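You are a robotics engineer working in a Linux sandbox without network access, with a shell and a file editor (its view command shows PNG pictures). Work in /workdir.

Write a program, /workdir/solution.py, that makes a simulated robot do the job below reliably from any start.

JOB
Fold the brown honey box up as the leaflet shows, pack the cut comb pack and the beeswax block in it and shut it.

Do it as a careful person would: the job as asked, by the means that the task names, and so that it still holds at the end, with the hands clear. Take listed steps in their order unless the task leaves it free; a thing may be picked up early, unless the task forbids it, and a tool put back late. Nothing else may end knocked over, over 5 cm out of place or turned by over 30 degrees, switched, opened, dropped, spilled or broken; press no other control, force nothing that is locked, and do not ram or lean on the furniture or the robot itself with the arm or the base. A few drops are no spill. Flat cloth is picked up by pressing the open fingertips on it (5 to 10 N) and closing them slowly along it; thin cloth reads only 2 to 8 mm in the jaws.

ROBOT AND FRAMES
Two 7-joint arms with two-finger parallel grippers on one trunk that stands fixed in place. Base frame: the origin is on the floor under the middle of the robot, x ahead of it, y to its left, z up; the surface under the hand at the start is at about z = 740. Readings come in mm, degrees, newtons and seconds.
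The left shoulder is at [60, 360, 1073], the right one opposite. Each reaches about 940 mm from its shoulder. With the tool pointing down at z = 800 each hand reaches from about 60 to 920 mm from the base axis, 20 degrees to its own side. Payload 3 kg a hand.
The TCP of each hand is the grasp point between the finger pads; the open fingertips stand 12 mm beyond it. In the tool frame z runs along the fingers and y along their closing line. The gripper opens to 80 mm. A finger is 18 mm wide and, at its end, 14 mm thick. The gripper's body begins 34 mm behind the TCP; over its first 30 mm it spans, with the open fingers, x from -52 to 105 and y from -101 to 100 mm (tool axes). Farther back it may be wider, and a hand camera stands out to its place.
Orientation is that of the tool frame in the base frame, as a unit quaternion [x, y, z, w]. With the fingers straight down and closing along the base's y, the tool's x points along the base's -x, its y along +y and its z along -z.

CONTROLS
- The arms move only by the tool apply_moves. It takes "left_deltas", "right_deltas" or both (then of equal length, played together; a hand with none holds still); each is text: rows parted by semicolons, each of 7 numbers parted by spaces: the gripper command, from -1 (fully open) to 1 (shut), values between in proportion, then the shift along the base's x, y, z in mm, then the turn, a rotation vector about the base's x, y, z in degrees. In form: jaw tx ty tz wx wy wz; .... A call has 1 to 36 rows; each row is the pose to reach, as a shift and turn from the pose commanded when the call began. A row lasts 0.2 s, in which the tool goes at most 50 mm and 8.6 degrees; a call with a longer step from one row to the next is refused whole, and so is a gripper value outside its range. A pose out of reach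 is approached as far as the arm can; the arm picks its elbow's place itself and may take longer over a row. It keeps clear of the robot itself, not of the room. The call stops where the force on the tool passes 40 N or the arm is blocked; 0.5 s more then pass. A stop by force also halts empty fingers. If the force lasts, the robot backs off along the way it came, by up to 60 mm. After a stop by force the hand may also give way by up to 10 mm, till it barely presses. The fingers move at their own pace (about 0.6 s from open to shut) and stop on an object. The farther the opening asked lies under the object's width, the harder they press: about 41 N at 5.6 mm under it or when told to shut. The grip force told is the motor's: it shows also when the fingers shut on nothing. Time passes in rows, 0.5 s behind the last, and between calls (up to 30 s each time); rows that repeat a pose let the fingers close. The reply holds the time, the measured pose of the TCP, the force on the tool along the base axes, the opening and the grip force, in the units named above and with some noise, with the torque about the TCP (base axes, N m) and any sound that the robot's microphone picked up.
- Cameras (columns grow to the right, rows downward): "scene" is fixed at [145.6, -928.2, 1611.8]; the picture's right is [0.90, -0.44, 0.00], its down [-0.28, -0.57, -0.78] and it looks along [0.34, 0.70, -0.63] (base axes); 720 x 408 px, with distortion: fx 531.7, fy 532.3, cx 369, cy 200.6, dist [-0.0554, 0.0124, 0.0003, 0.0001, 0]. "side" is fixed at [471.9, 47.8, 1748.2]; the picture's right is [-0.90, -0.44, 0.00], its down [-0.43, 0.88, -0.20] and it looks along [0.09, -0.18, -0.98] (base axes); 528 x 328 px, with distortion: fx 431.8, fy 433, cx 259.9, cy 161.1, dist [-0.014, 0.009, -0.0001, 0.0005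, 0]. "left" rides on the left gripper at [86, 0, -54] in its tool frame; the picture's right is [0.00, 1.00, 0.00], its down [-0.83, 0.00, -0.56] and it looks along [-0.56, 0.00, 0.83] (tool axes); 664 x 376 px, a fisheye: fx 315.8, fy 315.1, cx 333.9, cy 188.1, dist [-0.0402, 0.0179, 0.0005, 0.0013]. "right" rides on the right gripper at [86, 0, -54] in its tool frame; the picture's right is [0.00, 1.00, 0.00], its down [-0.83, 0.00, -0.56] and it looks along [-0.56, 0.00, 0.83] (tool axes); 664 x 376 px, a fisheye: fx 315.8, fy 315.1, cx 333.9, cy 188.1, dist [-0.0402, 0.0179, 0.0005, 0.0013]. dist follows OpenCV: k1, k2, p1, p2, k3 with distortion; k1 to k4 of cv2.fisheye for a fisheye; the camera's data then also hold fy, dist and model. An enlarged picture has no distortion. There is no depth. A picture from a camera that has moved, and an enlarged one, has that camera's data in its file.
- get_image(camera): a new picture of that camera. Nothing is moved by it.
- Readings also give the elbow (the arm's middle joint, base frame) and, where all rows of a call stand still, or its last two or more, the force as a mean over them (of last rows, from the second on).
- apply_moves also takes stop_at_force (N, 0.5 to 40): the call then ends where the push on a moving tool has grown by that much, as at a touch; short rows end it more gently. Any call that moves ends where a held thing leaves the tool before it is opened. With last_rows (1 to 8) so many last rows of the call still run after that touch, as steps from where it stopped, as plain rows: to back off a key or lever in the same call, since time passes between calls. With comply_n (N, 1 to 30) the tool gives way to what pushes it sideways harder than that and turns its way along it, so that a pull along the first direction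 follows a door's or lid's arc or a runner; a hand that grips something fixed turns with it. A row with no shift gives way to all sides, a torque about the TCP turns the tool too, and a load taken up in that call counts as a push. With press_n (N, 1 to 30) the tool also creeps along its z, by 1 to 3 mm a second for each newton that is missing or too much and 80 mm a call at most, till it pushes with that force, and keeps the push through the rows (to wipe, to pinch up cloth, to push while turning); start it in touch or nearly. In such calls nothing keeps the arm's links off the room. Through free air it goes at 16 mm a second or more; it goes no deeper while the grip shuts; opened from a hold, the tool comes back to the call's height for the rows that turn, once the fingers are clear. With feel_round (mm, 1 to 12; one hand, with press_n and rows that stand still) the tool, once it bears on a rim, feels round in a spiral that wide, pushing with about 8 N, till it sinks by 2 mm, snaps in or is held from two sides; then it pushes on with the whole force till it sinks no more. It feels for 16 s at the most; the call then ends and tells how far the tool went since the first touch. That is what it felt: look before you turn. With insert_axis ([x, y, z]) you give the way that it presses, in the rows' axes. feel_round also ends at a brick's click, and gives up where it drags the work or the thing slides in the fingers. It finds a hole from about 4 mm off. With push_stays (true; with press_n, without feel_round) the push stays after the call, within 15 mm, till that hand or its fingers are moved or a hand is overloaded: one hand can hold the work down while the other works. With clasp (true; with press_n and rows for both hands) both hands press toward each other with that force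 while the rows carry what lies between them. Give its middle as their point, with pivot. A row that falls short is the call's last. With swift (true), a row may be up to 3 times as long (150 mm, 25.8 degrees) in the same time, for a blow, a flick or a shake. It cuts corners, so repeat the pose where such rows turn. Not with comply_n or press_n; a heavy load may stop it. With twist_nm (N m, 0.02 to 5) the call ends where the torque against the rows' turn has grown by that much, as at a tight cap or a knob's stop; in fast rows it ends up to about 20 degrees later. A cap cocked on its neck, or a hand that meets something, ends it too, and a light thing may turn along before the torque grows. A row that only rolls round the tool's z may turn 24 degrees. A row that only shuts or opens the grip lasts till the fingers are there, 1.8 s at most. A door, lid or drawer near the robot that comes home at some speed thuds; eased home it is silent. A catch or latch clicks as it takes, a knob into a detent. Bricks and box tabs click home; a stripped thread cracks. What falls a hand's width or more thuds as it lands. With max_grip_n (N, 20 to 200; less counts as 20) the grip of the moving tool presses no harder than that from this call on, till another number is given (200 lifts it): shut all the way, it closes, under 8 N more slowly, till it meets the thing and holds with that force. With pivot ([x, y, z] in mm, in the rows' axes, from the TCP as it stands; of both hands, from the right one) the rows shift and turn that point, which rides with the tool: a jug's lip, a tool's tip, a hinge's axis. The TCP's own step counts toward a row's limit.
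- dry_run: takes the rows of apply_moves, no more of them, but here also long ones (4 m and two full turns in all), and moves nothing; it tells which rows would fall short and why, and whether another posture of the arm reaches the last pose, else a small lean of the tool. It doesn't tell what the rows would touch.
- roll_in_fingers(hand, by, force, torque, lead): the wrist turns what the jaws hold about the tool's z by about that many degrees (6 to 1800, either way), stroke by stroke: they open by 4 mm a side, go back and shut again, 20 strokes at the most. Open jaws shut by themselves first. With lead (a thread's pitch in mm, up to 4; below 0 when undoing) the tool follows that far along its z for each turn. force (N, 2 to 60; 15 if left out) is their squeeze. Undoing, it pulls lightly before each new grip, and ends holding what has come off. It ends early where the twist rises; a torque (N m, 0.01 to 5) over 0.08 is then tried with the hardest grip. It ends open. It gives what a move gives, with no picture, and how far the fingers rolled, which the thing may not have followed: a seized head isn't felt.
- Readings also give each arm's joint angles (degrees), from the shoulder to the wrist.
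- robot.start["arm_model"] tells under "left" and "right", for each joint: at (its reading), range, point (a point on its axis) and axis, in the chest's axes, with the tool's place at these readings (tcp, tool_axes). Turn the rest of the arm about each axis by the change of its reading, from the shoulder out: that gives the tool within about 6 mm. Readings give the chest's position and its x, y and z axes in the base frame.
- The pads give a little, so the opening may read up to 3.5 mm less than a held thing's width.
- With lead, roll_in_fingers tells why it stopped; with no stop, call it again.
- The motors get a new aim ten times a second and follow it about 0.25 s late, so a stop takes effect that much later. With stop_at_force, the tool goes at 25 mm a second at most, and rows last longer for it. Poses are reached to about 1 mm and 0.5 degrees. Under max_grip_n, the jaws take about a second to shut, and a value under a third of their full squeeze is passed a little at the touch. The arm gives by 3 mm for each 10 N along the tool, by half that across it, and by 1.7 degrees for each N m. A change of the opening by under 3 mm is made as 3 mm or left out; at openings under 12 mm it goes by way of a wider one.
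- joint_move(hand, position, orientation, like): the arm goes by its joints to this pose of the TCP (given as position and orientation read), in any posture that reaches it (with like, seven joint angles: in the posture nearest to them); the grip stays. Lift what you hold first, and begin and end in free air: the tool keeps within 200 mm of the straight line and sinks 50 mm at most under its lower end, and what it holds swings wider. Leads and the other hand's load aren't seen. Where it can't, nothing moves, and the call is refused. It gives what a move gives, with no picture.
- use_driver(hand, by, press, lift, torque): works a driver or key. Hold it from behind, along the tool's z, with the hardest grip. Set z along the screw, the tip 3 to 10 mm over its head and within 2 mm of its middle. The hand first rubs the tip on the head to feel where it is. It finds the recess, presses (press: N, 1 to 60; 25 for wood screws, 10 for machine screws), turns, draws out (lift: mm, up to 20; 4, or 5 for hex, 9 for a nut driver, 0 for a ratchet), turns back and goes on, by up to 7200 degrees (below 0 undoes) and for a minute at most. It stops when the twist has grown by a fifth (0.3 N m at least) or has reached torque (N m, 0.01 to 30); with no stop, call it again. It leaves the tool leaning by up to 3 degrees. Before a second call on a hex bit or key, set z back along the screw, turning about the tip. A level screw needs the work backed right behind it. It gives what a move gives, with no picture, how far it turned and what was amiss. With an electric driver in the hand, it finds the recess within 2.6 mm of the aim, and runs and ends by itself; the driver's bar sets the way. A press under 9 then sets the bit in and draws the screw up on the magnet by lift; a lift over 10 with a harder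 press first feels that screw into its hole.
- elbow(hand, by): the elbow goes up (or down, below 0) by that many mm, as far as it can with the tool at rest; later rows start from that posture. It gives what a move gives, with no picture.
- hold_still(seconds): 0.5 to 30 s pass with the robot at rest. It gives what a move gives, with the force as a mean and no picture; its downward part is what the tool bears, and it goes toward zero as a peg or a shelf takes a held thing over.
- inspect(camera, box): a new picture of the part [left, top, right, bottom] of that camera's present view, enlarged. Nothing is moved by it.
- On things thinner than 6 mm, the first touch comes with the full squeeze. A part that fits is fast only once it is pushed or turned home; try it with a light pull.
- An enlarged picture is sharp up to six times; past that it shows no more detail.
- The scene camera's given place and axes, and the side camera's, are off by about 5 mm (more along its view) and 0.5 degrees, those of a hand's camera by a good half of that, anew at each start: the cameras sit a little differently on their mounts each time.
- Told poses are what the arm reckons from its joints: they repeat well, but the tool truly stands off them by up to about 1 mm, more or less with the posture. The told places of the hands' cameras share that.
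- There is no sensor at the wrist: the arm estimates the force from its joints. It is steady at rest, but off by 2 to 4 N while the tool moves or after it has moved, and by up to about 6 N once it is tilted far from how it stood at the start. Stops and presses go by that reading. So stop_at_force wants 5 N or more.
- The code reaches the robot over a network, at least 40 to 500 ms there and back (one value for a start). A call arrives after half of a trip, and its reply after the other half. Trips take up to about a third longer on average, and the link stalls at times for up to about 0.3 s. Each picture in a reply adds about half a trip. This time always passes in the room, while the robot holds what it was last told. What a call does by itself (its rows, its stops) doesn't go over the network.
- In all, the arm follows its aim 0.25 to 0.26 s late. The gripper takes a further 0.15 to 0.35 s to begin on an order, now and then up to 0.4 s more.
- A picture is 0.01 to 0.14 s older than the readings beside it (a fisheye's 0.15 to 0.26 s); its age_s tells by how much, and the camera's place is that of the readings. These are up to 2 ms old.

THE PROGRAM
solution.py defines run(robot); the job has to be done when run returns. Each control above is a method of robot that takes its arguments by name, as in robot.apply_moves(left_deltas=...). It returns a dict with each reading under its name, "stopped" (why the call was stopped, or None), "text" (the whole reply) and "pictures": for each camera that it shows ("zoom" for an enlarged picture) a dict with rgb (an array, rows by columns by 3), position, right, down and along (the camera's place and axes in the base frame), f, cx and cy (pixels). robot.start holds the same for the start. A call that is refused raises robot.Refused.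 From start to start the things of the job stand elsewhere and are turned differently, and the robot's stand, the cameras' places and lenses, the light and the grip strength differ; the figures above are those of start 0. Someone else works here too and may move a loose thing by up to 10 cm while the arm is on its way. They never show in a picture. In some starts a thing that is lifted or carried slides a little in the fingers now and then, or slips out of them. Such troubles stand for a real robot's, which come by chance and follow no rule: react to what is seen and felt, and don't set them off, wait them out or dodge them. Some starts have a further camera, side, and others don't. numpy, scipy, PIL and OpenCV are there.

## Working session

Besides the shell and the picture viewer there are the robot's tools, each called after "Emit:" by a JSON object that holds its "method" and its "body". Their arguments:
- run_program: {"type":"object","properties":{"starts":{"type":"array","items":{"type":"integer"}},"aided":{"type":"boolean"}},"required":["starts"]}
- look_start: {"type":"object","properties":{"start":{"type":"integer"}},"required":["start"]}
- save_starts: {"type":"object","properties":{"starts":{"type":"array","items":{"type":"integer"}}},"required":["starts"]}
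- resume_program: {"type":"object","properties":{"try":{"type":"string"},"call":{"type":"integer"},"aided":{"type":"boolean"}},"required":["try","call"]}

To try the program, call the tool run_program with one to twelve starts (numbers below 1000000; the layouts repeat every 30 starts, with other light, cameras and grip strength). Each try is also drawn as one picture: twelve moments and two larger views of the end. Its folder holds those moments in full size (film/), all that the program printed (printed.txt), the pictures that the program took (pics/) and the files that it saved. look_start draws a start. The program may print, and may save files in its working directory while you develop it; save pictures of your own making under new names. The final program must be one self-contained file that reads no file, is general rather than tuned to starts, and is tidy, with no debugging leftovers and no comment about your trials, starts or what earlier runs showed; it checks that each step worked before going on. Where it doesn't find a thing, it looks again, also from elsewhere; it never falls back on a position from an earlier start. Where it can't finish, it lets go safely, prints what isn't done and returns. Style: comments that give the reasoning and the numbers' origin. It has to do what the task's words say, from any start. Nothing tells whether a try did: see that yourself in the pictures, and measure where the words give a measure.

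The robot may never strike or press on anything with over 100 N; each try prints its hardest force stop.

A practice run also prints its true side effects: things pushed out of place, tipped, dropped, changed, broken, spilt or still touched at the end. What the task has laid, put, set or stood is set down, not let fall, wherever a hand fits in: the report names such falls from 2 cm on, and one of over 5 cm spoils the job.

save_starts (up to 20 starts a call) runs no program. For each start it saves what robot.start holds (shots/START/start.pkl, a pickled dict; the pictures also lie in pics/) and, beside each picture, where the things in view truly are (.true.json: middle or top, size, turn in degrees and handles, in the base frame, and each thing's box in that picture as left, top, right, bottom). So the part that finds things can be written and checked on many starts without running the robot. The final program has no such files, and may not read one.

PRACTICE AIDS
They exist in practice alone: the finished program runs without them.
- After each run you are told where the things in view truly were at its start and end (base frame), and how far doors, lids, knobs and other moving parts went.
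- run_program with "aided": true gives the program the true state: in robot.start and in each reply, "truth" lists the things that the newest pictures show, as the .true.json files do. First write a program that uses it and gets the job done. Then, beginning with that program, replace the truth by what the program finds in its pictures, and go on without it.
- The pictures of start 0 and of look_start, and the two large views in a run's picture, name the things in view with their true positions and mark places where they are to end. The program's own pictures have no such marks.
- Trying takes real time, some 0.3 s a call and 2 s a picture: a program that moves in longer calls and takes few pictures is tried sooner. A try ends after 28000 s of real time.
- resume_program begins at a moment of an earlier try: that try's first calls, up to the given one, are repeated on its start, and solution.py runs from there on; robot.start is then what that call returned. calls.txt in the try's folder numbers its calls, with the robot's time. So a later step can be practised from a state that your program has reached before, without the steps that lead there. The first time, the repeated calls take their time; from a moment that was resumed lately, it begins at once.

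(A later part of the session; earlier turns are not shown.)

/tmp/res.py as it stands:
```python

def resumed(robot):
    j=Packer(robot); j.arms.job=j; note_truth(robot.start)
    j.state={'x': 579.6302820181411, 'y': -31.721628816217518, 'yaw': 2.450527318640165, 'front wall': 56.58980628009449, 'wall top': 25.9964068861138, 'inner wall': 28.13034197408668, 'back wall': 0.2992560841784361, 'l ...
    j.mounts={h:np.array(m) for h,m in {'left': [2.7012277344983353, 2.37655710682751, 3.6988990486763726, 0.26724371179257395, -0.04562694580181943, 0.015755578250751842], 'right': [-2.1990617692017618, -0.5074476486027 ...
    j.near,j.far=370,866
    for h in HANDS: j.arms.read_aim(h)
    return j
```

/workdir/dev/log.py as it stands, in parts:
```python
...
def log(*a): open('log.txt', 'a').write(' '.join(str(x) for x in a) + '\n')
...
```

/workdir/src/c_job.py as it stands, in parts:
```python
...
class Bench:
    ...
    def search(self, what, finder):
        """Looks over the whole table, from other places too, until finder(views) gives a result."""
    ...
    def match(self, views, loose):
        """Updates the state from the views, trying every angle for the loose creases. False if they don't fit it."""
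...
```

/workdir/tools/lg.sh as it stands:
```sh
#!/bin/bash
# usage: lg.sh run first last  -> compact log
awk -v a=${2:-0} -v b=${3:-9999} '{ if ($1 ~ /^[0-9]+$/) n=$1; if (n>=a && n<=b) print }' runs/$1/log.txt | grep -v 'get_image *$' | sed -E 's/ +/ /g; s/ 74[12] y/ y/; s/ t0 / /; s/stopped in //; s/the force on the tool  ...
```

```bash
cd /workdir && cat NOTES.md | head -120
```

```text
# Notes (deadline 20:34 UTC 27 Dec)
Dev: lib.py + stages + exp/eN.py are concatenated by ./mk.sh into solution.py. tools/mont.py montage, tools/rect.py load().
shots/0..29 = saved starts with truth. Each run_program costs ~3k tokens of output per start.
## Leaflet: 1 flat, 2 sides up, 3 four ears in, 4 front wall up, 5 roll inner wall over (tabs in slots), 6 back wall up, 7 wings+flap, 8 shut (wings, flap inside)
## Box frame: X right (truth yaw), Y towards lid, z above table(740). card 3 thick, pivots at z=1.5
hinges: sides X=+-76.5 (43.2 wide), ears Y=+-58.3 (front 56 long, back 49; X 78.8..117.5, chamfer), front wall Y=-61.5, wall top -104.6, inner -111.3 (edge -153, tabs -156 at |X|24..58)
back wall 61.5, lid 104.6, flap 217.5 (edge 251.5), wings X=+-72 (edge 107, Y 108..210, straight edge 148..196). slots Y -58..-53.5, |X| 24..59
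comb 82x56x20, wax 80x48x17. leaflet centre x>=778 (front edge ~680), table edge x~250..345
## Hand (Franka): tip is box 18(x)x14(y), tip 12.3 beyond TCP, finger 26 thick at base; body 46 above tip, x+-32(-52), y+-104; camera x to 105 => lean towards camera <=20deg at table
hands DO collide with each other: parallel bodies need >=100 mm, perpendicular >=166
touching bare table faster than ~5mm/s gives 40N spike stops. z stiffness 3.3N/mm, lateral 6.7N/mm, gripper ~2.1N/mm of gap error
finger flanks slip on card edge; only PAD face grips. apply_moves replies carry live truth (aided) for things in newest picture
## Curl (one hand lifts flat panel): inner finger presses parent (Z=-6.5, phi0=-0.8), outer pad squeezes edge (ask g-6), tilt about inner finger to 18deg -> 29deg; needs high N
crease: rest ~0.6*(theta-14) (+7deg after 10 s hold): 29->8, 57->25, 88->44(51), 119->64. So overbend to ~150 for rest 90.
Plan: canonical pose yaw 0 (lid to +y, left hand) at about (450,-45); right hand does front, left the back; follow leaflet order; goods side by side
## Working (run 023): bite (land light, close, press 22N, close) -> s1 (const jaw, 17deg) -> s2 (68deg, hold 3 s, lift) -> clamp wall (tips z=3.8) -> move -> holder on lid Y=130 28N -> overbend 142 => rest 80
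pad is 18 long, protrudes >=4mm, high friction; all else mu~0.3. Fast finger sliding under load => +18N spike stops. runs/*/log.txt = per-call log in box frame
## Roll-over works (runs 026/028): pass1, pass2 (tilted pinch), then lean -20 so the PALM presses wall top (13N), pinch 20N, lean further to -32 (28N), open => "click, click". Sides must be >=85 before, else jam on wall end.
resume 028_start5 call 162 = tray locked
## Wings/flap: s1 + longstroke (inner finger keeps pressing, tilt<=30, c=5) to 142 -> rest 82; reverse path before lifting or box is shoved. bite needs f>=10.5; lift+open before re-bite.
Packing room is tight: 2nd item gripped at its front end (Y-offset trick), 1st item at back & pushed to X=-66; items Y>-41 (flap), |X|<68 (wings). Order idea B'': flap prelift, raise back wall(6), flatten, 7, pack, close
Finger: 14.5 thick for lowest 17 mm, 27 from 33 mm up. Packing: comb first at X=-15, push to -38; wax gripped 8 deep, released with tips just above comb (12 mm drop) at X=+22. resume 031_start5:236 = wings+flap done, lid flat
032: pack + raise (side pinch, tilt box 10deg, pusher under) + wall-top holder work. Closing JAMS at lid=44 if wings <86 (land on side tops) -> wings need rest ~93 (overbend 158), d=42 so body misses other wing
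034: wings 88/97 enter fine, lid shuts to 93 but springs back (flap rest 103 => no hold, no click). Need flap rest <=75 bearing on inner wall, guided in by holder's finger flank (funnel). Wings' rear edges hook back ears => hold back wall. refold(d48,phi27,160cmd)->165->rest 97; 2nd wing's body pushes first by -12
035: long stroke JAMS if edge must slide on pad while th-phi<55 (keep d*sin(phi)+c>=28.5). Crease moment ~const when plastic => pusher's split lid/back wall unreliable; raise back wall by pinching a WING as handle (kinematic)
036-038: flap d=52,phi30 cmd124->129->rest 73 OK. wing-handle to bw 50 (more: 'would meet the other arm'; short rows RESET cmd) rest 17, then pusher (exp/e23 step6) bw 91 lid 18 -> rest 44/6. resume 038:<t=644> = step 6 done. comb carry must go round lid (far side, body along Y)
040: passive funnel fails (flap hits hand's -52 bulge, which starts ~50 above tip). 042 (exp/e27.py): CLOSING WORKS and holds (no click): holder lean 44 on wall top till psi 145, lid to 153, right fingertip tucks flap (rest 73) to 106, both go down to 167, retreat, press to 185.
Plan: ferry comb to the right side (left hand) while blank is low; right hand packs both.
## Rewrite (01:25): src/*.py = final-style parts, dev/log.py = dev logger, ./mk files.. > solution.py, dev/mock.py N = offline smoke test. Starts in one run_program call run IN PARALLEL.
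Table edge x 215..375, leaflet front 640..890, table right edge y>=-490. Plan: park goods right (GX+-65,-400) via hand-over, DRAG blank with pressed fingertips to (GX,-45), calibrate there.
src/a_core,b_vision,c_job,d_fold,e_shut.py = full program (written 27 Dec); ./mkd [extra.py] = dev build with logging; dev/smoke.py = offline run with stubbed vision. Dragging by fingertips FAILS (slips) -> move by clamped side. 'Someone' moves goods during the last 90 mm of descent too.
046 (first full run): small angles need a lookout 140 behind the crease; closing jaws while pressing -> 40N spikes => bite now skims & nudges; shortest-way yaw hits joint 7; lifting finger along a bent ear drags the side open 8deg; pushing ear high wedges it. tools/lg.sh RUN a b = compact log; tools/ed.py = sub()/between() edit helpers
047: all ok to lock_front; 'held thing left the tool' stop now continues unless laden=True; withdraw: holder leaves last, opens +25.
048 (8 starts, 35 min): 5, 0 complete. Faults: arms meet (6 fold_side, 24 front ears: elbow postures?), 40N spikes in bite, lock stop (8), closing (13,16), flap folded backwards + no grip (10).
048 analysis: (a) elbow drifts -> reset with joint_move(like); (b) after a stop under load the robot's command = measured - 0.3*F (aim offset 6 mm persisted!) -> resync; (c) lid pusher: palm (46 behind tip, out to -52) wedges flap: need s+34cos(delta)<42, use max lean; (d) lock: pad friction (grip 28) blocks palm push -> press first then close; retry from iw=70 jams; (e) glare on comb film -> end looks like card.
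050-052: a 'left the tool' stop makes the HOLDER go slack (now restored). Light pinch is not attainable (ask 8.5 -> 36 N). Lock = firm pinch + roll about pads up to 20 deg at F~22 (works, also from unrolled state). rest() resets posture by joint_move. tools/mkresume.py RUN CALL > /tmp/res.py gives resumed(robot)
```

```bash
cd /workdir && grep -n "STOP" runs/053_start10/log.txt | cut -c1-60 | tr '\n' ';' | cut -c1-900; echo; tools/lg.sh 053_start10 122 160 200 | sed -E 's/ \[.*//' | cut -c1-150
```

```text
132:117  217.5 bite:821 box 534 -42 741 y0.7 t0 R(125.0 3.1 ;145:129  238.3 bite:821 box 526 -42 741 y0.0 t0 R(125.1 3.1 ;158:141  258.9 bite:821 box 519 -42 741 y0.0 t0 R(120.3 1.5 ;186:167  301.0 bite:821 box 501 -40 741 y-1.4 t0 R(129.4 1.6;213:192  342.4 bite:821 box 488 -39 741 y-1.8 t0 R(122.4 2.8;226:204  362.7 bite:821 box 475 -38 742 y-2.1 t0 R(126.2 2.3;239:216  383.4 bite:821 box 467 -38 741 y-1.8 t0 R(123.7 1.5;261:235  413.6 bite:821 box 456 -38 741 y-2.5 t0 R(124.1 3.3;276:249  439.5 stroke:842 box 445 -37 741 y-2.5 t0 R(108.8 1;290:262  461.9 bite:821 box 431 -35 742 y-2.8 t0 R(118.2 2.5;303:274  482.3 bite:821 box 423 -34 741 y-2.8 t0 R(118.8 1.4;428:388  756.6 lock_front:1064 box 410 -23 742 y-3.6 t0 R(0.;431:391  761.5 lock_front:1064 box 408 -25 742 y-3.9 t0 R(-0;434:394  765.7 lock_front:1064 box 410 -25 742 y-3.6 t1 R(-1;

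122 228.2 view:513 box 534 -43 y0.7 R(-15.1 -21.2 167.3)(-95.0 -22.9 166.8) g79.9 f0.0 F(1 0 0) 
 SEE 533.7 -41.4 y1.0 err(-0.3 1.6 0.3) ls=86/85 lfe=-9/-9 lbe=-11/-9 ag 0.89 1.01 True
124 230.9 bite:812 box 534 -43 y0.7 R(124.8 2.0 6.5)(65.8 1.8 10.8) g59.2 f0.0 F(0 0 -1) 
125 232.6 bite:813 box 534 -43 y0.7 R(124.7 2.1 0.6)(66.0 1.9 4.9) g58.8 f0.0 F(-0 -2 3) 
126 234.4 bite:815 box 533 -42 y0.7 R(118.6 0.5 0.5)(59.5 0.4 4.5) g59.2 f0.7 F(3 0 2) 
127 236.3 bite:817 box 532 -42 y0.7 R(118.8 0.9 0.2)(59.6 0.8 2.3) g59.2 f1.7 F(-3 -3 17) 
128 237.3 bite:819 box 532 -42 y0.7 R(118.8 0.9 0.2)(59.6 0.8 2.3) g59.2 f1.2 F(-5 -5 23) 
129 238.3 bite:821 box 526 -42 y0.0 R(125.1 3.1 0.2)(66.3 2.3 2.6) g58.8 f0.0 F(0 -1 4) STOP row 1 (right hand):  at 40 N 
130 239.2 rest:520 box 526 -42 y0.0 L(-145.3 371.9 230.1)(-65.5 371.7 230.1) g79.9 f0.1 F(-0 1 1)
131 243.0 draw_out:628 box 526 -42 y0.4 R(138.6 2.1 69.0)(59.0 1.5 71.7) g79.6 f0.0 F(0 0 -2) 
132 244.1 draw_out:630 box 526 -42 y0.4 R(138.0 1.9 149.2)(58.4 1.3 151.9) g79.6 f0.1 F(-0 1 0) 
133 246.9 rest:520 box 526 -42 y0.4 R(-68.2 -288.1 229.4)(-147.8 -287.6 228.8) g79.6 f0.0 F(1 0 0)
134 249.1 view:513 box 526 -42 y0.4 R(-16.1 -21.8 164.6)(-95.7 -22.8 164.3) g79.6 f0.1 F(0 -0 0) 
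 SEE 525.4 -40.2 y0.4 err(-0.5 1.8 0.1) ls=85/85 lfe=-9/-9 lbe=-10/-9 ag 0.90 0.98 True
136 251.4 bite:812 box 526 -42 y0.4 R(124.4 1.8 6.9)(65.7 1.8 10.9) g58.8 f0.0 F(0 0 -0) 
137 253.2 bite:813 box 526 -42 y0.4 R(123.8 1.6 0.5)(65.4 1.7 4.3) g58.5 f0.1 F(-1 -0 3) 
138 255.0 bite:815 box 524 -42 y0.0 R(118.5 1.7 0.6)(59.4 1.5 4.3) g59.2 f0.6 F(2 0 2) 
139 257.0 bite:817 box 523 -42 y0.0 R(119.1 1.8 0.2)(59.9 1.7 2.2) g59.2 f0.6 F(-0 -3 18) 
140 257.9 bite:819 box 523 -42 y0.0 R(119.2 1.8 0.1)(60.0 1.6 2.1) g59.2 f1.6 F(-2 -4 23) 
141 258.9 bite:821 box 519 -42 y0.0 R(120.3 1.5 0.3)(66.3 1.2 2.5) g54.1 f0.6 F(-1 1 4) fw=0 STOP row 1 (right hand):  at 40 N 
142 259.8 rest:520 box 518 -42 y0.0 L(-138.2 372.4 230.0)(-58.4 372.2 230.0) g79.9 f0.0 F(0 0 1)
143 263.6 draw_out:628 box 517 -42 y-0.4 R(139.1 2.6 69.4)(59.3 1.9 71.8) g79.9 f0.1 F(-0 -0 -2) 
144 264.6 draw_out:630 box 517 -42 y-0.4 R(139.2 2.7 148.9)(59.3 2.0 151.1) g79.9 f0.0 F(1 -0 -1) 
145 267.1 rest:520 box 517 -42 y-0.4 R(-54.5 -288.2 229.5)(-134.4 -288.5 229.1) g79.9 f0.2 F(0 0 -0)
146 268.6 rest:527 box 517 -42 y-0.4 joint_move
147 270.8 view:513 box 517 -42 y-0.4 R(-14.7 -19.9 164.7)(-94.6 -20.9 165.0) g79.9 f0.0 F(1 1 1) 
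 SEE 517.2 -40.4 y0.1 err(0.2 1.6 0.5) ls=85/85 lfe=-9/-9 lbe=-9/-9 ag 0.91 1.01 True
149 273.3 bite:812 box 517 -42 y-0.4 R(125.3 2.4 7.2)(66.2 1.9 11.7) g59.2 f0.1 F(0 -0 0) 
150 275.1 bite:813 box 517 -42 y-0.4 R(124.8 2.2 0.9)(66.2 1.7 5.2) g58.8 f0.2 F(-1 0 3) 
151 276.9 bite:815 box 515 -42 y-0.4 R(118.8 2.0 0.6)(59.8 1.6 4.8) g59.2 f1.4 F(3 -0 1) 
152 278.8 bite:817 box 515 -42 y-0.4 R(119.1 2.1 -0.0)(59.6 1.9 2.1) g59.5 f2.7 F(-5 -3 18) 
153 279.8 bite:819 box 515 -42 y-0.4 R(119.1 2.1 -0.0)(59.6 1.9 2.1) g59.5 f2.2 F(-6 -4 22) 
154 281.2 bite:821 box 514 -41 y-0.4 R(118.7 1.0 0.1)(64.0 0.8 2.1) g54.7 f5.7 F(-3 -4 20) 
155 282.3 bite:821 box 514 -41 y-0.4 R(118.0 1.2 0.1)(66.3 0.9 2.1) g51.7 f8.6 F(-1 -4 21) fw=1 
156 285.1 stroke:842 box 513 -41 y-0.4 R(112.9 1.0 20.8)(66.8 0.9 5.4) g48.6 f0.1 F(5 -2 14) rs=5 
157 286.2 stroke:843 box 513 -41 y-0.4 RF14 hold_still fw=0 
158 288.1 stroke:848 box 510 -41 y-0.5 R(114.0 1.6 30.1)(67.1 1.3 14.1) g49.6 f0.1 F(-0 1 -1) 
159 289.6 stroke:849 box 510 -41 y-0.5 R(125.4 2.3 110.1)(45.8 1.2 110.3) g79.6 f0.0 F(0 1 -1) 
160 291.1 view:513 box 510 -41 y-0.5 R(-15.8 -21.5 165.4)(-95.4 -22.5 165.5) g79.6 f0.0 F(1 1 1) 
```

```bash
cd /workdir && python3 - <<'E'
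import re,sys
for s in (1,13,10,8,16,24,2,3,4,6):
    print('==',s, [l.strip()[-32:] for l in open(f'runs/053_start{s}/log.txt') if 'near far' in l])
    last=None; out=[]; seen=False
    for l in open(f'runs/053_start{s}/log.txt'):
        m=re.match(r'\s*(\d+)\s+([\d.]+) (\w+):(\d+) box (-?\d+) (-?\d+) (\d+) y(-?[\d.]+)',l)
        if not m: continue
        p=(int(m[5]),int(m[6]),float(m[8]))
        if m[3]=='release_side': seen=True
        if last and seen and (abs(p[0]-last[0])>7 or abs(p[1]-last[1])>7 or abs(p[2]-last[2])>4): out.append(f'{m[1]} {m[3]}:{m[4]}{"!" if "STOP" in l else ""} ->{p}')
        last=p
    print('; '.join(out)[:1500])
E
```

```text
== 1 ['  0.2,  -0.1])} near far 270 770']
148 stroke:848 ->(488, -50, 0.4); 212 stroke:848 ->(491, -29, 2.5); 223 act:1011! ->(445, -27, 1.5); 236 act:1011! ->(435, -28, -3.2); 237 draw_out:628 ->(423, -25, -7.5); 249 act:1011! ->(369, -25, -7.1); 262 act:1011! ->(326, -23, -9.3)
== 13 [',  0.1, -0.3])} near far 222 694']
107 act:915 ->(471, -45, 0.0); 427 push_lid:1187 ->(507, -148, 3.0)
== 10 [',  0.2, -0.5])} near far 370 858']
204 bite:821! ->(475, -38, -2.1); 249 stroke:842! ->(445, -37, -2.5); 290 stroke:848 ->(405, -33, -3.5); 455 stroke:842 ->(379, -30, 1.1); 456 stroke:842 ->(363, -25, -1.8); 460 stroke:849 ->(284, 170, -168.0); 461 view:513 ->(236, 229, -179.0)
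== 8 [',  0.4, -0. ])} near far 370 866']
135 act:915 ->(538, -46, 0.4); 356 draw_out:628 ->(539, -48, 13.6)
== 16 [',  0. ,  0.1])} near far 370 878']
106 act:915 ->(533, -45, 0.4); 146 draw_out:628 ->(522, -44, 0.0)
== 24 ['.1, 0.2, 0.3])} near far 274 730']
104 act:915 ->(472, -45, 0.0); 144 stroke:848 ->(488, -43, 0.7)
== 2 [',  0.2, -0.1])} near far 370 878']
136 stroke:848 ->(514, -43, -0.7)
== 3 [',  0.2, -0. ])} near far 322 802']
132 stroke:848 ->(504, -47, 0.4)
== 4 ['.2, 0.1, 0.1])} near far 270 786']
133 stroke:848 ->(483, -44, 0.0)
== 6 [', -0.1, -0.2])} near far 270 758']
133 stroke:848 ->(453, -44, -0.4)
```

```bash
cd /workdir && tools/lg.sh 053_start1 205 238 200 | sed -E 's/ \[.*//' | cut -c1-170; tools/lg.sh 053_start13 420 440 200 | sed -E 's/ \[.*//' | cut -c1-170
```

```text
205 458.1 bite:813 box 491 -44 y2.1 R(0.8 -154.2 0.6)(0.5 -86.5 5.2) g67.8 f0.1 F(-4 -1 2) 
206 460.1 bite:815 box 491 -39 y2.1 R(1.3 -151.1 0.3)(1.1 -83.5 4.8) g67.8 f0.0 F(-2 -3 3) 
207 462.2 bite:817 box 491 -39 y2.1 R(1.6 -151.4 0.2)(1.1 -83.9 1.8) g67.5 f0.0 F(-6 -6 19) 
208 463.4 bite:819 box 491 -39 y2.1 R(1.6 -151.3 -0.1)(1.1 -83.9 1.7) g67.5 f0.0 F(-7 -7 22) 
209 469.1 bite:821 box 491 -39 y2.1 R(1.6 -150.7 -0.4)(1.5 -84.0 1.8) g66.8 f12.9 F(-7 -6 22) 
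210 473.6 stroke:842 box 492 -38 y2.5 R(0.0 -129.3 34.4)(0.4 -84.1 8.2) g52.2 f2.4 F(-5 -5 21) iw=44 wt=29 
211 477.4 stroke:843 box 492 -38 y2.5 RF20 hold_still wt=28 
212 479.3 stroke:848 box 491 -29 y2.5 R(-0.2 -136.9 45.7)(0.1 -92.6 19.5) g51.5 f0.0 F(-3 -0 1) iw=22 wt=12 rbe=80 
213 481.1 stroke:849 box 491 -29 y2.5 R(-0.5 -162.3 110.0)(0.1 -82.8 110.4) g79.5 f0.0 F(-2 -0 0) 
214 482.9 view:513 box 491 -29 y2.5 R(-22.3 -20.6 165.2)(-21.7 58.9 165.1) g79.5 f0.0 F(-1 -2 0) 
 SEE 491.3 -27.7 y2.3 err(0.4 1.3 -0.2) wt=0/12 iw=33/22 rs=81/79 rfe=-10/-10 rbe=128/80 ls=80/80 lfe=-11/-11 lbe=84/80 ag 0.91 0.90 True
216 486.7 rest:520 box 491 -29 y2.5 L(-95.1 363.5 230.3)(-16.0 359.9 229.9) g79.2 f0.0 F(0 1 2) R(-44.8 -299.0 230.0)(-124.2 -295.5 229.8) g79.5 f0.1 F(-3 1 -2)
217 490.0 view:513 box 491 -29 y2.5 R(40.2 -21.2 204.6)(-39.3 -20.8 204.6) g79.5 f0.1 F(-2 -1 1) 
 SEE 490.2 -26.9 y2.2 err(-0.7 2.2 -0.3) wt=0/12 iw=34/22 rs=80/79 rfe=-11/-10 rbe=128/80 ls=80/80 lfe=-11/-11 lbe=81/80 ag 0.95 0.95 True
219 493.0 act:1004 box 491 -29 y2.5 R(20.2 -97.4 120.1)(-23.3 -97.0 120.1) g43.5 f0.0 F(-2 -0 0) 
220 495.8 hold_down:650 box 491 -29 y2.5 L(-39.8 132.2 6.3)(39.4 131.9 6.3) g79.2 f0.0 F(-0 -1 -0) 
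221 498.4 hold_down:651 box 491 -29 y2.5 L(-39.6 132.7 2.7)(39.8 132.4 2.7) g79.4 f0.1 F(-5 4 21) 
222 501.2 act:1010 box 491 -29 y2.5 LF21 R(96.7 -94.9 11.8)(53.2 -94.5 11.8) g43.5 f0.1 F(-2 -1 1) 
223 507.8 act:1011 box 445 -27 746 y1.5 t3 R(77.1 -61.8 16.7)(74.3 -61.8 16.7) g2.8 f32.1 F(-2 0 1) l=2 bw=2 rfe=1 rs=90 STOP row 29 (left hand):  at 40 N 
224 511.7 draw_out:628 box 445 -28 y1.4 R(89.4 -61.2 86.9)(61.5 -60.9 86.7) g27.9 f0.0 F(-2 -2 2) l=0 bw=0 rfe=-5 rs=86 
225 512.9 draw_out:630 box 445 -28 y1.1 R(90.3 -61.0 166.0)(62.4 -60.8 165.8) g27.9 f0.2 F(-1 -1 0) 
226 515.2 rest:520 box 445 -28 y1.1 R(-16.2 -302.9 229.4)(-44.1 -302.4 229.4) g27.9 f0.0 F(-2 -2 1)
227 519.1 draw_out:628 box 445 -28 y1.1 L(3.5 134.0 71.6)(82.7 135.9 71.8) g79.2 f0.0 F(1 2 1) 
228 520.3 draw_out:630 box 445 -28 y1.1 L(4.2 133.2 152.0)(83.3 135.1 152.2) g79.2 f0.1 F(1 0 -0) 
229 522.8 rest:520 box 445 -28 y1.1 L(-58.6 358.5 229.0)(20.6 356.9 229.2) g79.2 f0.1 F(0 1 3)
230 526.1 view:513 box 445 -28 y1.1 R(85.1 -22.5 204.9)(5.2 -24.4 204.9) g79.9 f0.0 F(-2 -1 1) 
 SEE 444.9 -26.2 y1.1 err(-0.1 1.8 0.0) wt=0/12 iw=34/22 rs=87/86 rfe=-6/-5 rbe=128/80 ls=79/80 lfe=-11/-11 lbe=79/80 ag 0.11 0.11 0.89 0.88 True
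232 529.5 act:1004 box 445 -28 y1.1 R(22.3 -98.6 119.1)(-21.7 -98.8 119.1) g44.0 f0.2 F(-1 -1 1) 
233 532.0 hold_down:650 box 445 -28 y1.1 L(-40.7 131.0 5.0)(38.5 130.9 5.2) g79.2 f0.0 F(-0 0 1) 
234 534.6 hold_down:651 box 445 -28 y1.1 L(-40.0 131.2 2.4)(39.2 131.0 2.4) g79.2 f0.0 F(-5 6 25) 
235 536.7 act:1010 box 445 -28 y1.1 LF25 R(95.5 -97.7 10.9)(51.5 -97.9 10.9) g44.0 f0.0 F(-1 -2 0) 
236 539.4 act:1011 box 435 -28 y-3.2 R(83.1 -95.6 7.4)(39.2 -98.5 7.2) g44.0 f0.0 F(-3 -2 1) rfe=-4 STOP row 10 (left hand):  at 40 N 
237 543.4 draw_out:628 box 423 -25 y-7.5 R(113.4 -88.7 77.1)(45.1 -98.5 76.7) g69.0 f0.1 F(-1 -1 0) rfe=-8 
238 544.5 draw_out:630 box 423 -25 y-7.8 R(114.6 -88.0 158.0)(46.3 -98.2 157.4) g69.0 f0.1 F(-1 1 0) 
420 941.6 view:513 box 501 -55 y3.0 R(40.2 70.9 204.5)(-39.6 70.0 204.5) g79.8 f0.0 F(0 -1 0) 
 SEE 502.8 -53.0 y3.5 err(1.9 1.9 0.5) fw=88/90 wt=80/78 iw=98/100 bw=25/26 l=45/43 lf=74/73 rs=89/89 rfe=123/90 rbe=116/87 rlw=91/91 ls=89/89 lfe=119/90 lbe=104/86 llw=9
422 944.4 push_lid:1182 box 501 -55 y3.0 L(-1.0 300.2 155.4)(-1.0 300.2 155.4) g0.0 f29.3 F(-0 -1 0) 
423 947.1 hold_front:1147 box 501 -55 y3.0 R(22.0 -49.5 57.7)(-17.8 -49.8 57.6) g39.8 f0.0 F(1 1 2) 
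424 949.4 hold_front:1148 box 501 -55 y3.0 R(22.0 -48.8 53.7)(-17.8 -49.1 53.6) g39.8 f0.1 F(-5 1 21) 
425 951.1 push_lid:1185 box 501 -58 y4.0 L(4.6 206.7 75.0)(4.6 206.7 75.0) g0.0 f29.9 F(2 1 0) RF10 l=42 wt=79 
426 952.9 push_lid:1186 box 501 -58 y4.0 L(3.8 151.3 75.0)(3.8 151.3 75.0) g0.0 f29.6 F(1 1 -1) RF11 bw=24 
427 959.8 push_lid:1187 box 507 -148 y3.0 L(0.8 132.4 86.9)(0.8 132.4 86.9) g0.0 f29.5 F(-0 1 -0) l=44 fw=89 bw=27 
428 962.5 stand_back_wall:1216 box 507 -148 y3.0 hold_still 
429 967.2 stand_back_wall:1217 box 507 -148 y3.0 L(-0.7 296.6 75.2)(-0.7 296.6 75.2) g0.0 f29.4 F(1 -0 -0) l=43 bw=26 
430 968.8 stand_back_wall:1218 box 507 -148 y3.0 L(-1.8 393.2 156.6)(-1.8 393.2 156.6) g0.0 f29.4 F(1 -0 0) 
431 970.3 act:1230 box 507 -148 y3.0 R(21.4 44.0 106.1)(-18.4 43.8 106.0) g39.8 f0.2 F(1 -1 -0) 
432 972.6 rest:520 box 507 -148 y3.0 L(-62.0 482.0 229.8)(-62.0 482.0 229.8) g0.0 f29.0 F(-0 1 -0) R(-76.7 -178.5 230.1)(-116.5 -176.3 230.1) g39.8 f0.0 F(2 -2 2)
433 974.5 rest:527 box 507 -148 y3.0 joint_move
434 977.2 view:513 box 507 -148 y3.0 R(39.8 163.1 204.1)(-40.0 162.4 203.8) g79.8 f0.2 F(1 -2 1) 
 SEE 508.4 -147.7 y3.4 err(1.4 0.2 0.4) fw=88/89 wt=80/79 iw=98/100 bw=22/26 l=47/43 lf=76/73 rs=89/89 rfe=123/90 rbe=116/87 rlw=88/91 ls=89/89 lfe=119/90 lbe=104/86 llw=
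436 981.9 push_lid:1182 box 507 -148 y3.0 L(-0.7 298.9 155.8)(-0.7 298.9 155.8) g0.0 f29.0 F(2 1 -0) 
437 984.6 hold_front:1147 box 507 -148 y3.0 R(21.4 -51.3 56.9)(-18.4 -51.7 56.9) g39.8 f0.1 F(0 1 1) 
438 986.9 hold_front:1148 box 507 -148 y3.0 R(21.5 -51.4 53.2)(-18.2 -51.8 53.2) g39.7 f0.0 F(-4 2 19) fw=90 
439 988.6 push_lid:1185 box 507 -148 y3.0 L(-0.3 204.2 73.2)(-0.3 204.2 73.2) g0.0 f29.0 F(1 1 0) RF20 
440 990.6 push_lid:1186 box 507 -148 y3.0 L(-0.8 149.6 73.4)(-0.8 149.6 73.4) g0.0 f29.3 F(-0 0 0) RF19 bw=25 
```

```bash
cd /workdir && python3 - <<'E'
import re,sys
for s in (1,13,10,8,16,24,2,3,4,6):
    L=[l for l in open(f'runs/053_start{s}/log.txt') if re.match(r'\s*\d+\s+[\d.]+ \w+:',l)]
    out=[]
    for i,l in enumerate(L):
        if ' bite:819' in l:
            m=re.search(r'([LR])\((\S+) (\S+) (\S+)\)\((\S+) (\S+) (\S+)\) g(\S+) f(\S+) F\((\S+) (\S+) (\S+)\)',l)
            zs=sorted([float(m[4]),float(m[7])])
            r=''
            for k in L[i+1:i+5]:
                if ' bite:821' in k: r+=('X' if 'STOP' in k else '%d,'%round(float(re.search(r' f(\S+)',k)[1])))
                elif ' stroke:842' in k: r+=('S' if 'STOP' in k and 'force' in k else '.'); break
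                else: break
            out.append(f'{m[1]}{float(m[8]):.0f}/{zs[0]:.1f}/{zs[1]:.1f}/N{m[12]}:{r}')
    fs=[float(re.search(r' f(\S+)',l)[1]) for l in L if ' g0.0 f' in l]
    print('==',s,'maxgrip',max(fs),' '.join(out))
E
```

```text
== 1 maxgrip 24.3 R59/-0.1/1.9/N22:13,. R73/-0.3/1.9/N22:12,. R67/-0.4/1.8/N22:0,0,. R59/-0.2/1.8/N22:12,. R73/-0.0/2.0/N24:13,. R69/-0.2/2.0/N23:10,. R68/-0.1/1.7/N22:13,.
== 13 maxgrip 30.1 R59/1.1/3.3/N25:15,. R73/1.0/3.1/N24:19,. R59/1.0/3.0/N24:16,. R73/0.9/3.1/N25:15,. R69/0.8/3.0/N23:17,. L55/0.3/2.1/N25:12,. L66/0.3/2.3/N22:7,. L55/0.3/2.3/N25:13,. L66/0.5/2.5/N24:15,. L54/0.4/2.4/N23:17,. L71/0.4/2.6/N23:11,.
== 10 maxgrip 35.1 R58/-0.1/1.9/N23:17,. R73/0.2/2.2/N20:10,. R60/0.0/2.2/N22:X R59/0.2/2.3/N23:X R59/0.1/2.1/N23:X R60/-0.0/2.1/N22:6,9,. R59/0.1/2.2/N22:X R60/0.5/2.1/N22:6,6,. R73/0.1/2.3/N22:X R73/0.3/2.3/N22:X R72/0.4/2.2/N22:X R73/0.1/2.3/N21:X R73/0.8/2.4/N22:3,15,S R71/0.1/2.3/N22:X R70/0.2/2.2/N24:X R70/0.5/2.3/N24:3,13,. R69/0.3/2.3/N26:17,. L55/1.1/2.9/N25:13,. L66/1.1/2.9/N22:4,13,. L66/0.9/2.7/N24:4,12,.
== 8 maxgrip 34.2 R59/0.6/2.7/N21:16,. R73/0.4/2.4/N20:5,13,S R72/0.4/2.6/N19:2,12,. R59/0.4/2.4/N25:16,. R73/0.4/2.6/N22:9,. R69/0.4/2.6/N23:7,. L56/0.2/2.2/N24:X L55/0.4/2.4/N22:6,6,. L55/0.5/2.5/N24:12,. L66/0.6/2.2/N24:6,6,. L55/0.4/2.4/N24:17,. L66/0.6/2.6/N22:5,17,. L54/0.6/2.6/N23:13,. L71/0.4/2.6/N24:10,.
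== 16 maxgrip 20.1 R59/0.6/2.6/N21:12,. R73/0.4/2.4/N21:12,. R60/0.4/2.4/N23:11,. R74/0.4/2.5/N22:12,S R69/0.4/2.6/N23:12,. L56/0.4/2.4/N23:12,. L67/0.5/2.3/N21:10,. L55/0.5/2.5/N24:12,. L66/0.4/2.4/N24:13,. L54/0.4/2.4/N24:15,. L71/0.3/2.3/N22:12,.
== 24 maxgrip 21.8 R59/0.4/2.4/N22:10,. R74/0.3/2.4/N21:11,. R59/0.5/2.5/N24:13,. R72/0.4/2.4/N24:11,. R69/0.3/2.5/N24:13,. L55/1.3/3.1/N23:12,. L66/1.4/3.2/N25:13,. L55/1.0/3.0/N25:16,. L66/1.2/3.2/N26:16,. L55/1.3/3.4/N26:16,. L71/1.0/3.2/N24:15,.
== 2 maxgrip 18.8 R59/0.4/2.4/N23:11,. R72/0.3/2.3/N21:9,. R60/0.4/2.5/N23:11,. R74/0.1/2.1/N22:5,12,. R69/0.2/2.4/N25:11,. L56/0.6/2.6/N23:12,. L67/0.7/2.7/N24:12,. L55/0.4/2.4/N23:12,. L66/0.7/2.7/N24:11,. L54/0.6/2.6/N23:12,. L71/0.5/2.5/N24:14,.
== 3 maxgrip 24.9 R59/0.1/2.1/N24:14,. R73/0.2/2.2/N23:14,. R59/0.3/2.3/N25:14,. R73/0.4/2.4/N25:15,. R69/0.3/2.3/N24:12,. L55/0.4/2.4/N23:12,. L67/0.3/2.3/N24:10,. L55/0.2/2.2/N25:14,. L66/0.3/2.3/N24:15,. L54/0.6/2.6/N22:12,. L71/0.6/2.6/N23:12,.
== 4 maxgrip 28.8 R59/0.5/2.5/N27:13,. R73/0.4/2.4/N24:7,. R59/0.3/2.3/N25:14,. R73/0.1/2.3/N25:14,. R69/0.4/2.6/N26:13,. L55/0.7/2.7/N23:12,. L56/0.9/2.5/N24:13,. L66/0.6/2.4/N23:6,. L55/0.5/2.5/N24:13,. L66/0.5/2.5/N25:14,. L54/0.7/2.7/N26:13,. L54/0.6/2.2/N24:16,. L71/0.5/2.5/N24:14,.
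== 6 maxgrip 19.9 R59/0.0/2.0/N23:12,. R73/-0.0/2.0/N20:12,. R60/0.4/2.4/N24:10,. R73/0.2/2.2/N23:11,. R69/0.4/2.4/N24:12,.
```

```bash
cd /workdir && cp -r src src_053
cat tools/mkresume.py; cat exp/e31.py; python3 tools/mkresume.py 053_start10 123 > /tmp/res.py; cat /tmp/res.py | cut -c1-600
```

```text
"""usage: mkresume.py RUN CALL  -> prints dev code that rebuilds the job's state at that call"""
import sys,pickle,re,numpy as np
run,call='/workdir/runs/'+sys.argv[1],int(sys.argv[2])
f=open(run+'/looks.pkl','rb'); last=None
try:
    while 1:
        x=pickle.load(f)
        if x[0]<=call: last=x
except EOFError: pass
near,far=re.search(r'near far (\S+) (\S+)',open(run+'/log.txt').read()).groups()
print('''
def resumed(robot):
    j=Packer(robot); j.arms.job=j; note_truth(robot.start)
    j.state=%r
    j.mounts={h:np.array(m) for h,m in %r.items()}
    j.near,j.far=%s,%s
    for h in HANDS: j.arms.read_aim(h)
    return j
'''%({k:float(v) for k,v in last[3].items()},{h:[float(v) for v in m] for h,m in last[4].items()},near,far))
def run(robot):
    j=resumed(robot)
    class Abort(Exception): pass
    mv=j.move; seen=[]
    def move(hand,*p,**k):
        if k.get('deg')==4 and not seen:
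            seen.append(1); mv(hand,shifted(j.arms.aim[hand],0,gap=25)); mv(hand,shifted(j.arms.aim[hand],80*UP),mm=8); raise Abort
        return mv(hand,*p,**k)
    j.move=move
    try:
        try: j.lock_front()
        except Abort: j.lift_off('left')
        j.state.update({"front wall":58,"wall top": 35, "inner wall": 65}); j.look_over("right", -20, "front wall")
        print(j.lock_front()); j.look_over("right", -20, "front wall")
    except Trouble as e: print(e)

def resumed(robot):
    j=Packer(robot); j.arms.job=j; note_truth(robot.start)
    j.state={'x': 533.7030448761578, 'y': -41.408709179412874, 'yaw': 0.9689666939707464, 'front wall': 0.8868648047543595, 'wall top': 0.31332910657994895, 'inner wall': 0.22444726447182642, 'back wall': 0.010760922970734284, 'lid': -0.08724320348948149, 'flap': 0.40973743227890586, 'right side': 0.7422706356966121, 'right front ear': 0.5302222245849422, 'right back ear': 0.7722212267381686, 'right wing': -0.20570099860792646, 'left side': 85.50098643929473, 'left front ear': -8.659734208852095, 'left back ear': -11.481125999821057, 'left wing': -0.06781714446145412}
    j.mounts={h:np.array(m) for h,m in {'left': [3.6573702824965153, -1.3701223088517915, 2.249637717587413, -0.18505831822565505, 0.2641255078259942, 0.009073898732324483], 'right': [-2.9908857898041608, -0.3475955794537417, 3.255946812007888, 0.4000421915303561, 0.20652018501972283, -0.529259673934463]}.items()}
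    j.near,j.far=370,858
    for h in HANDS: j.arms.read_aim(h)
    return j
```

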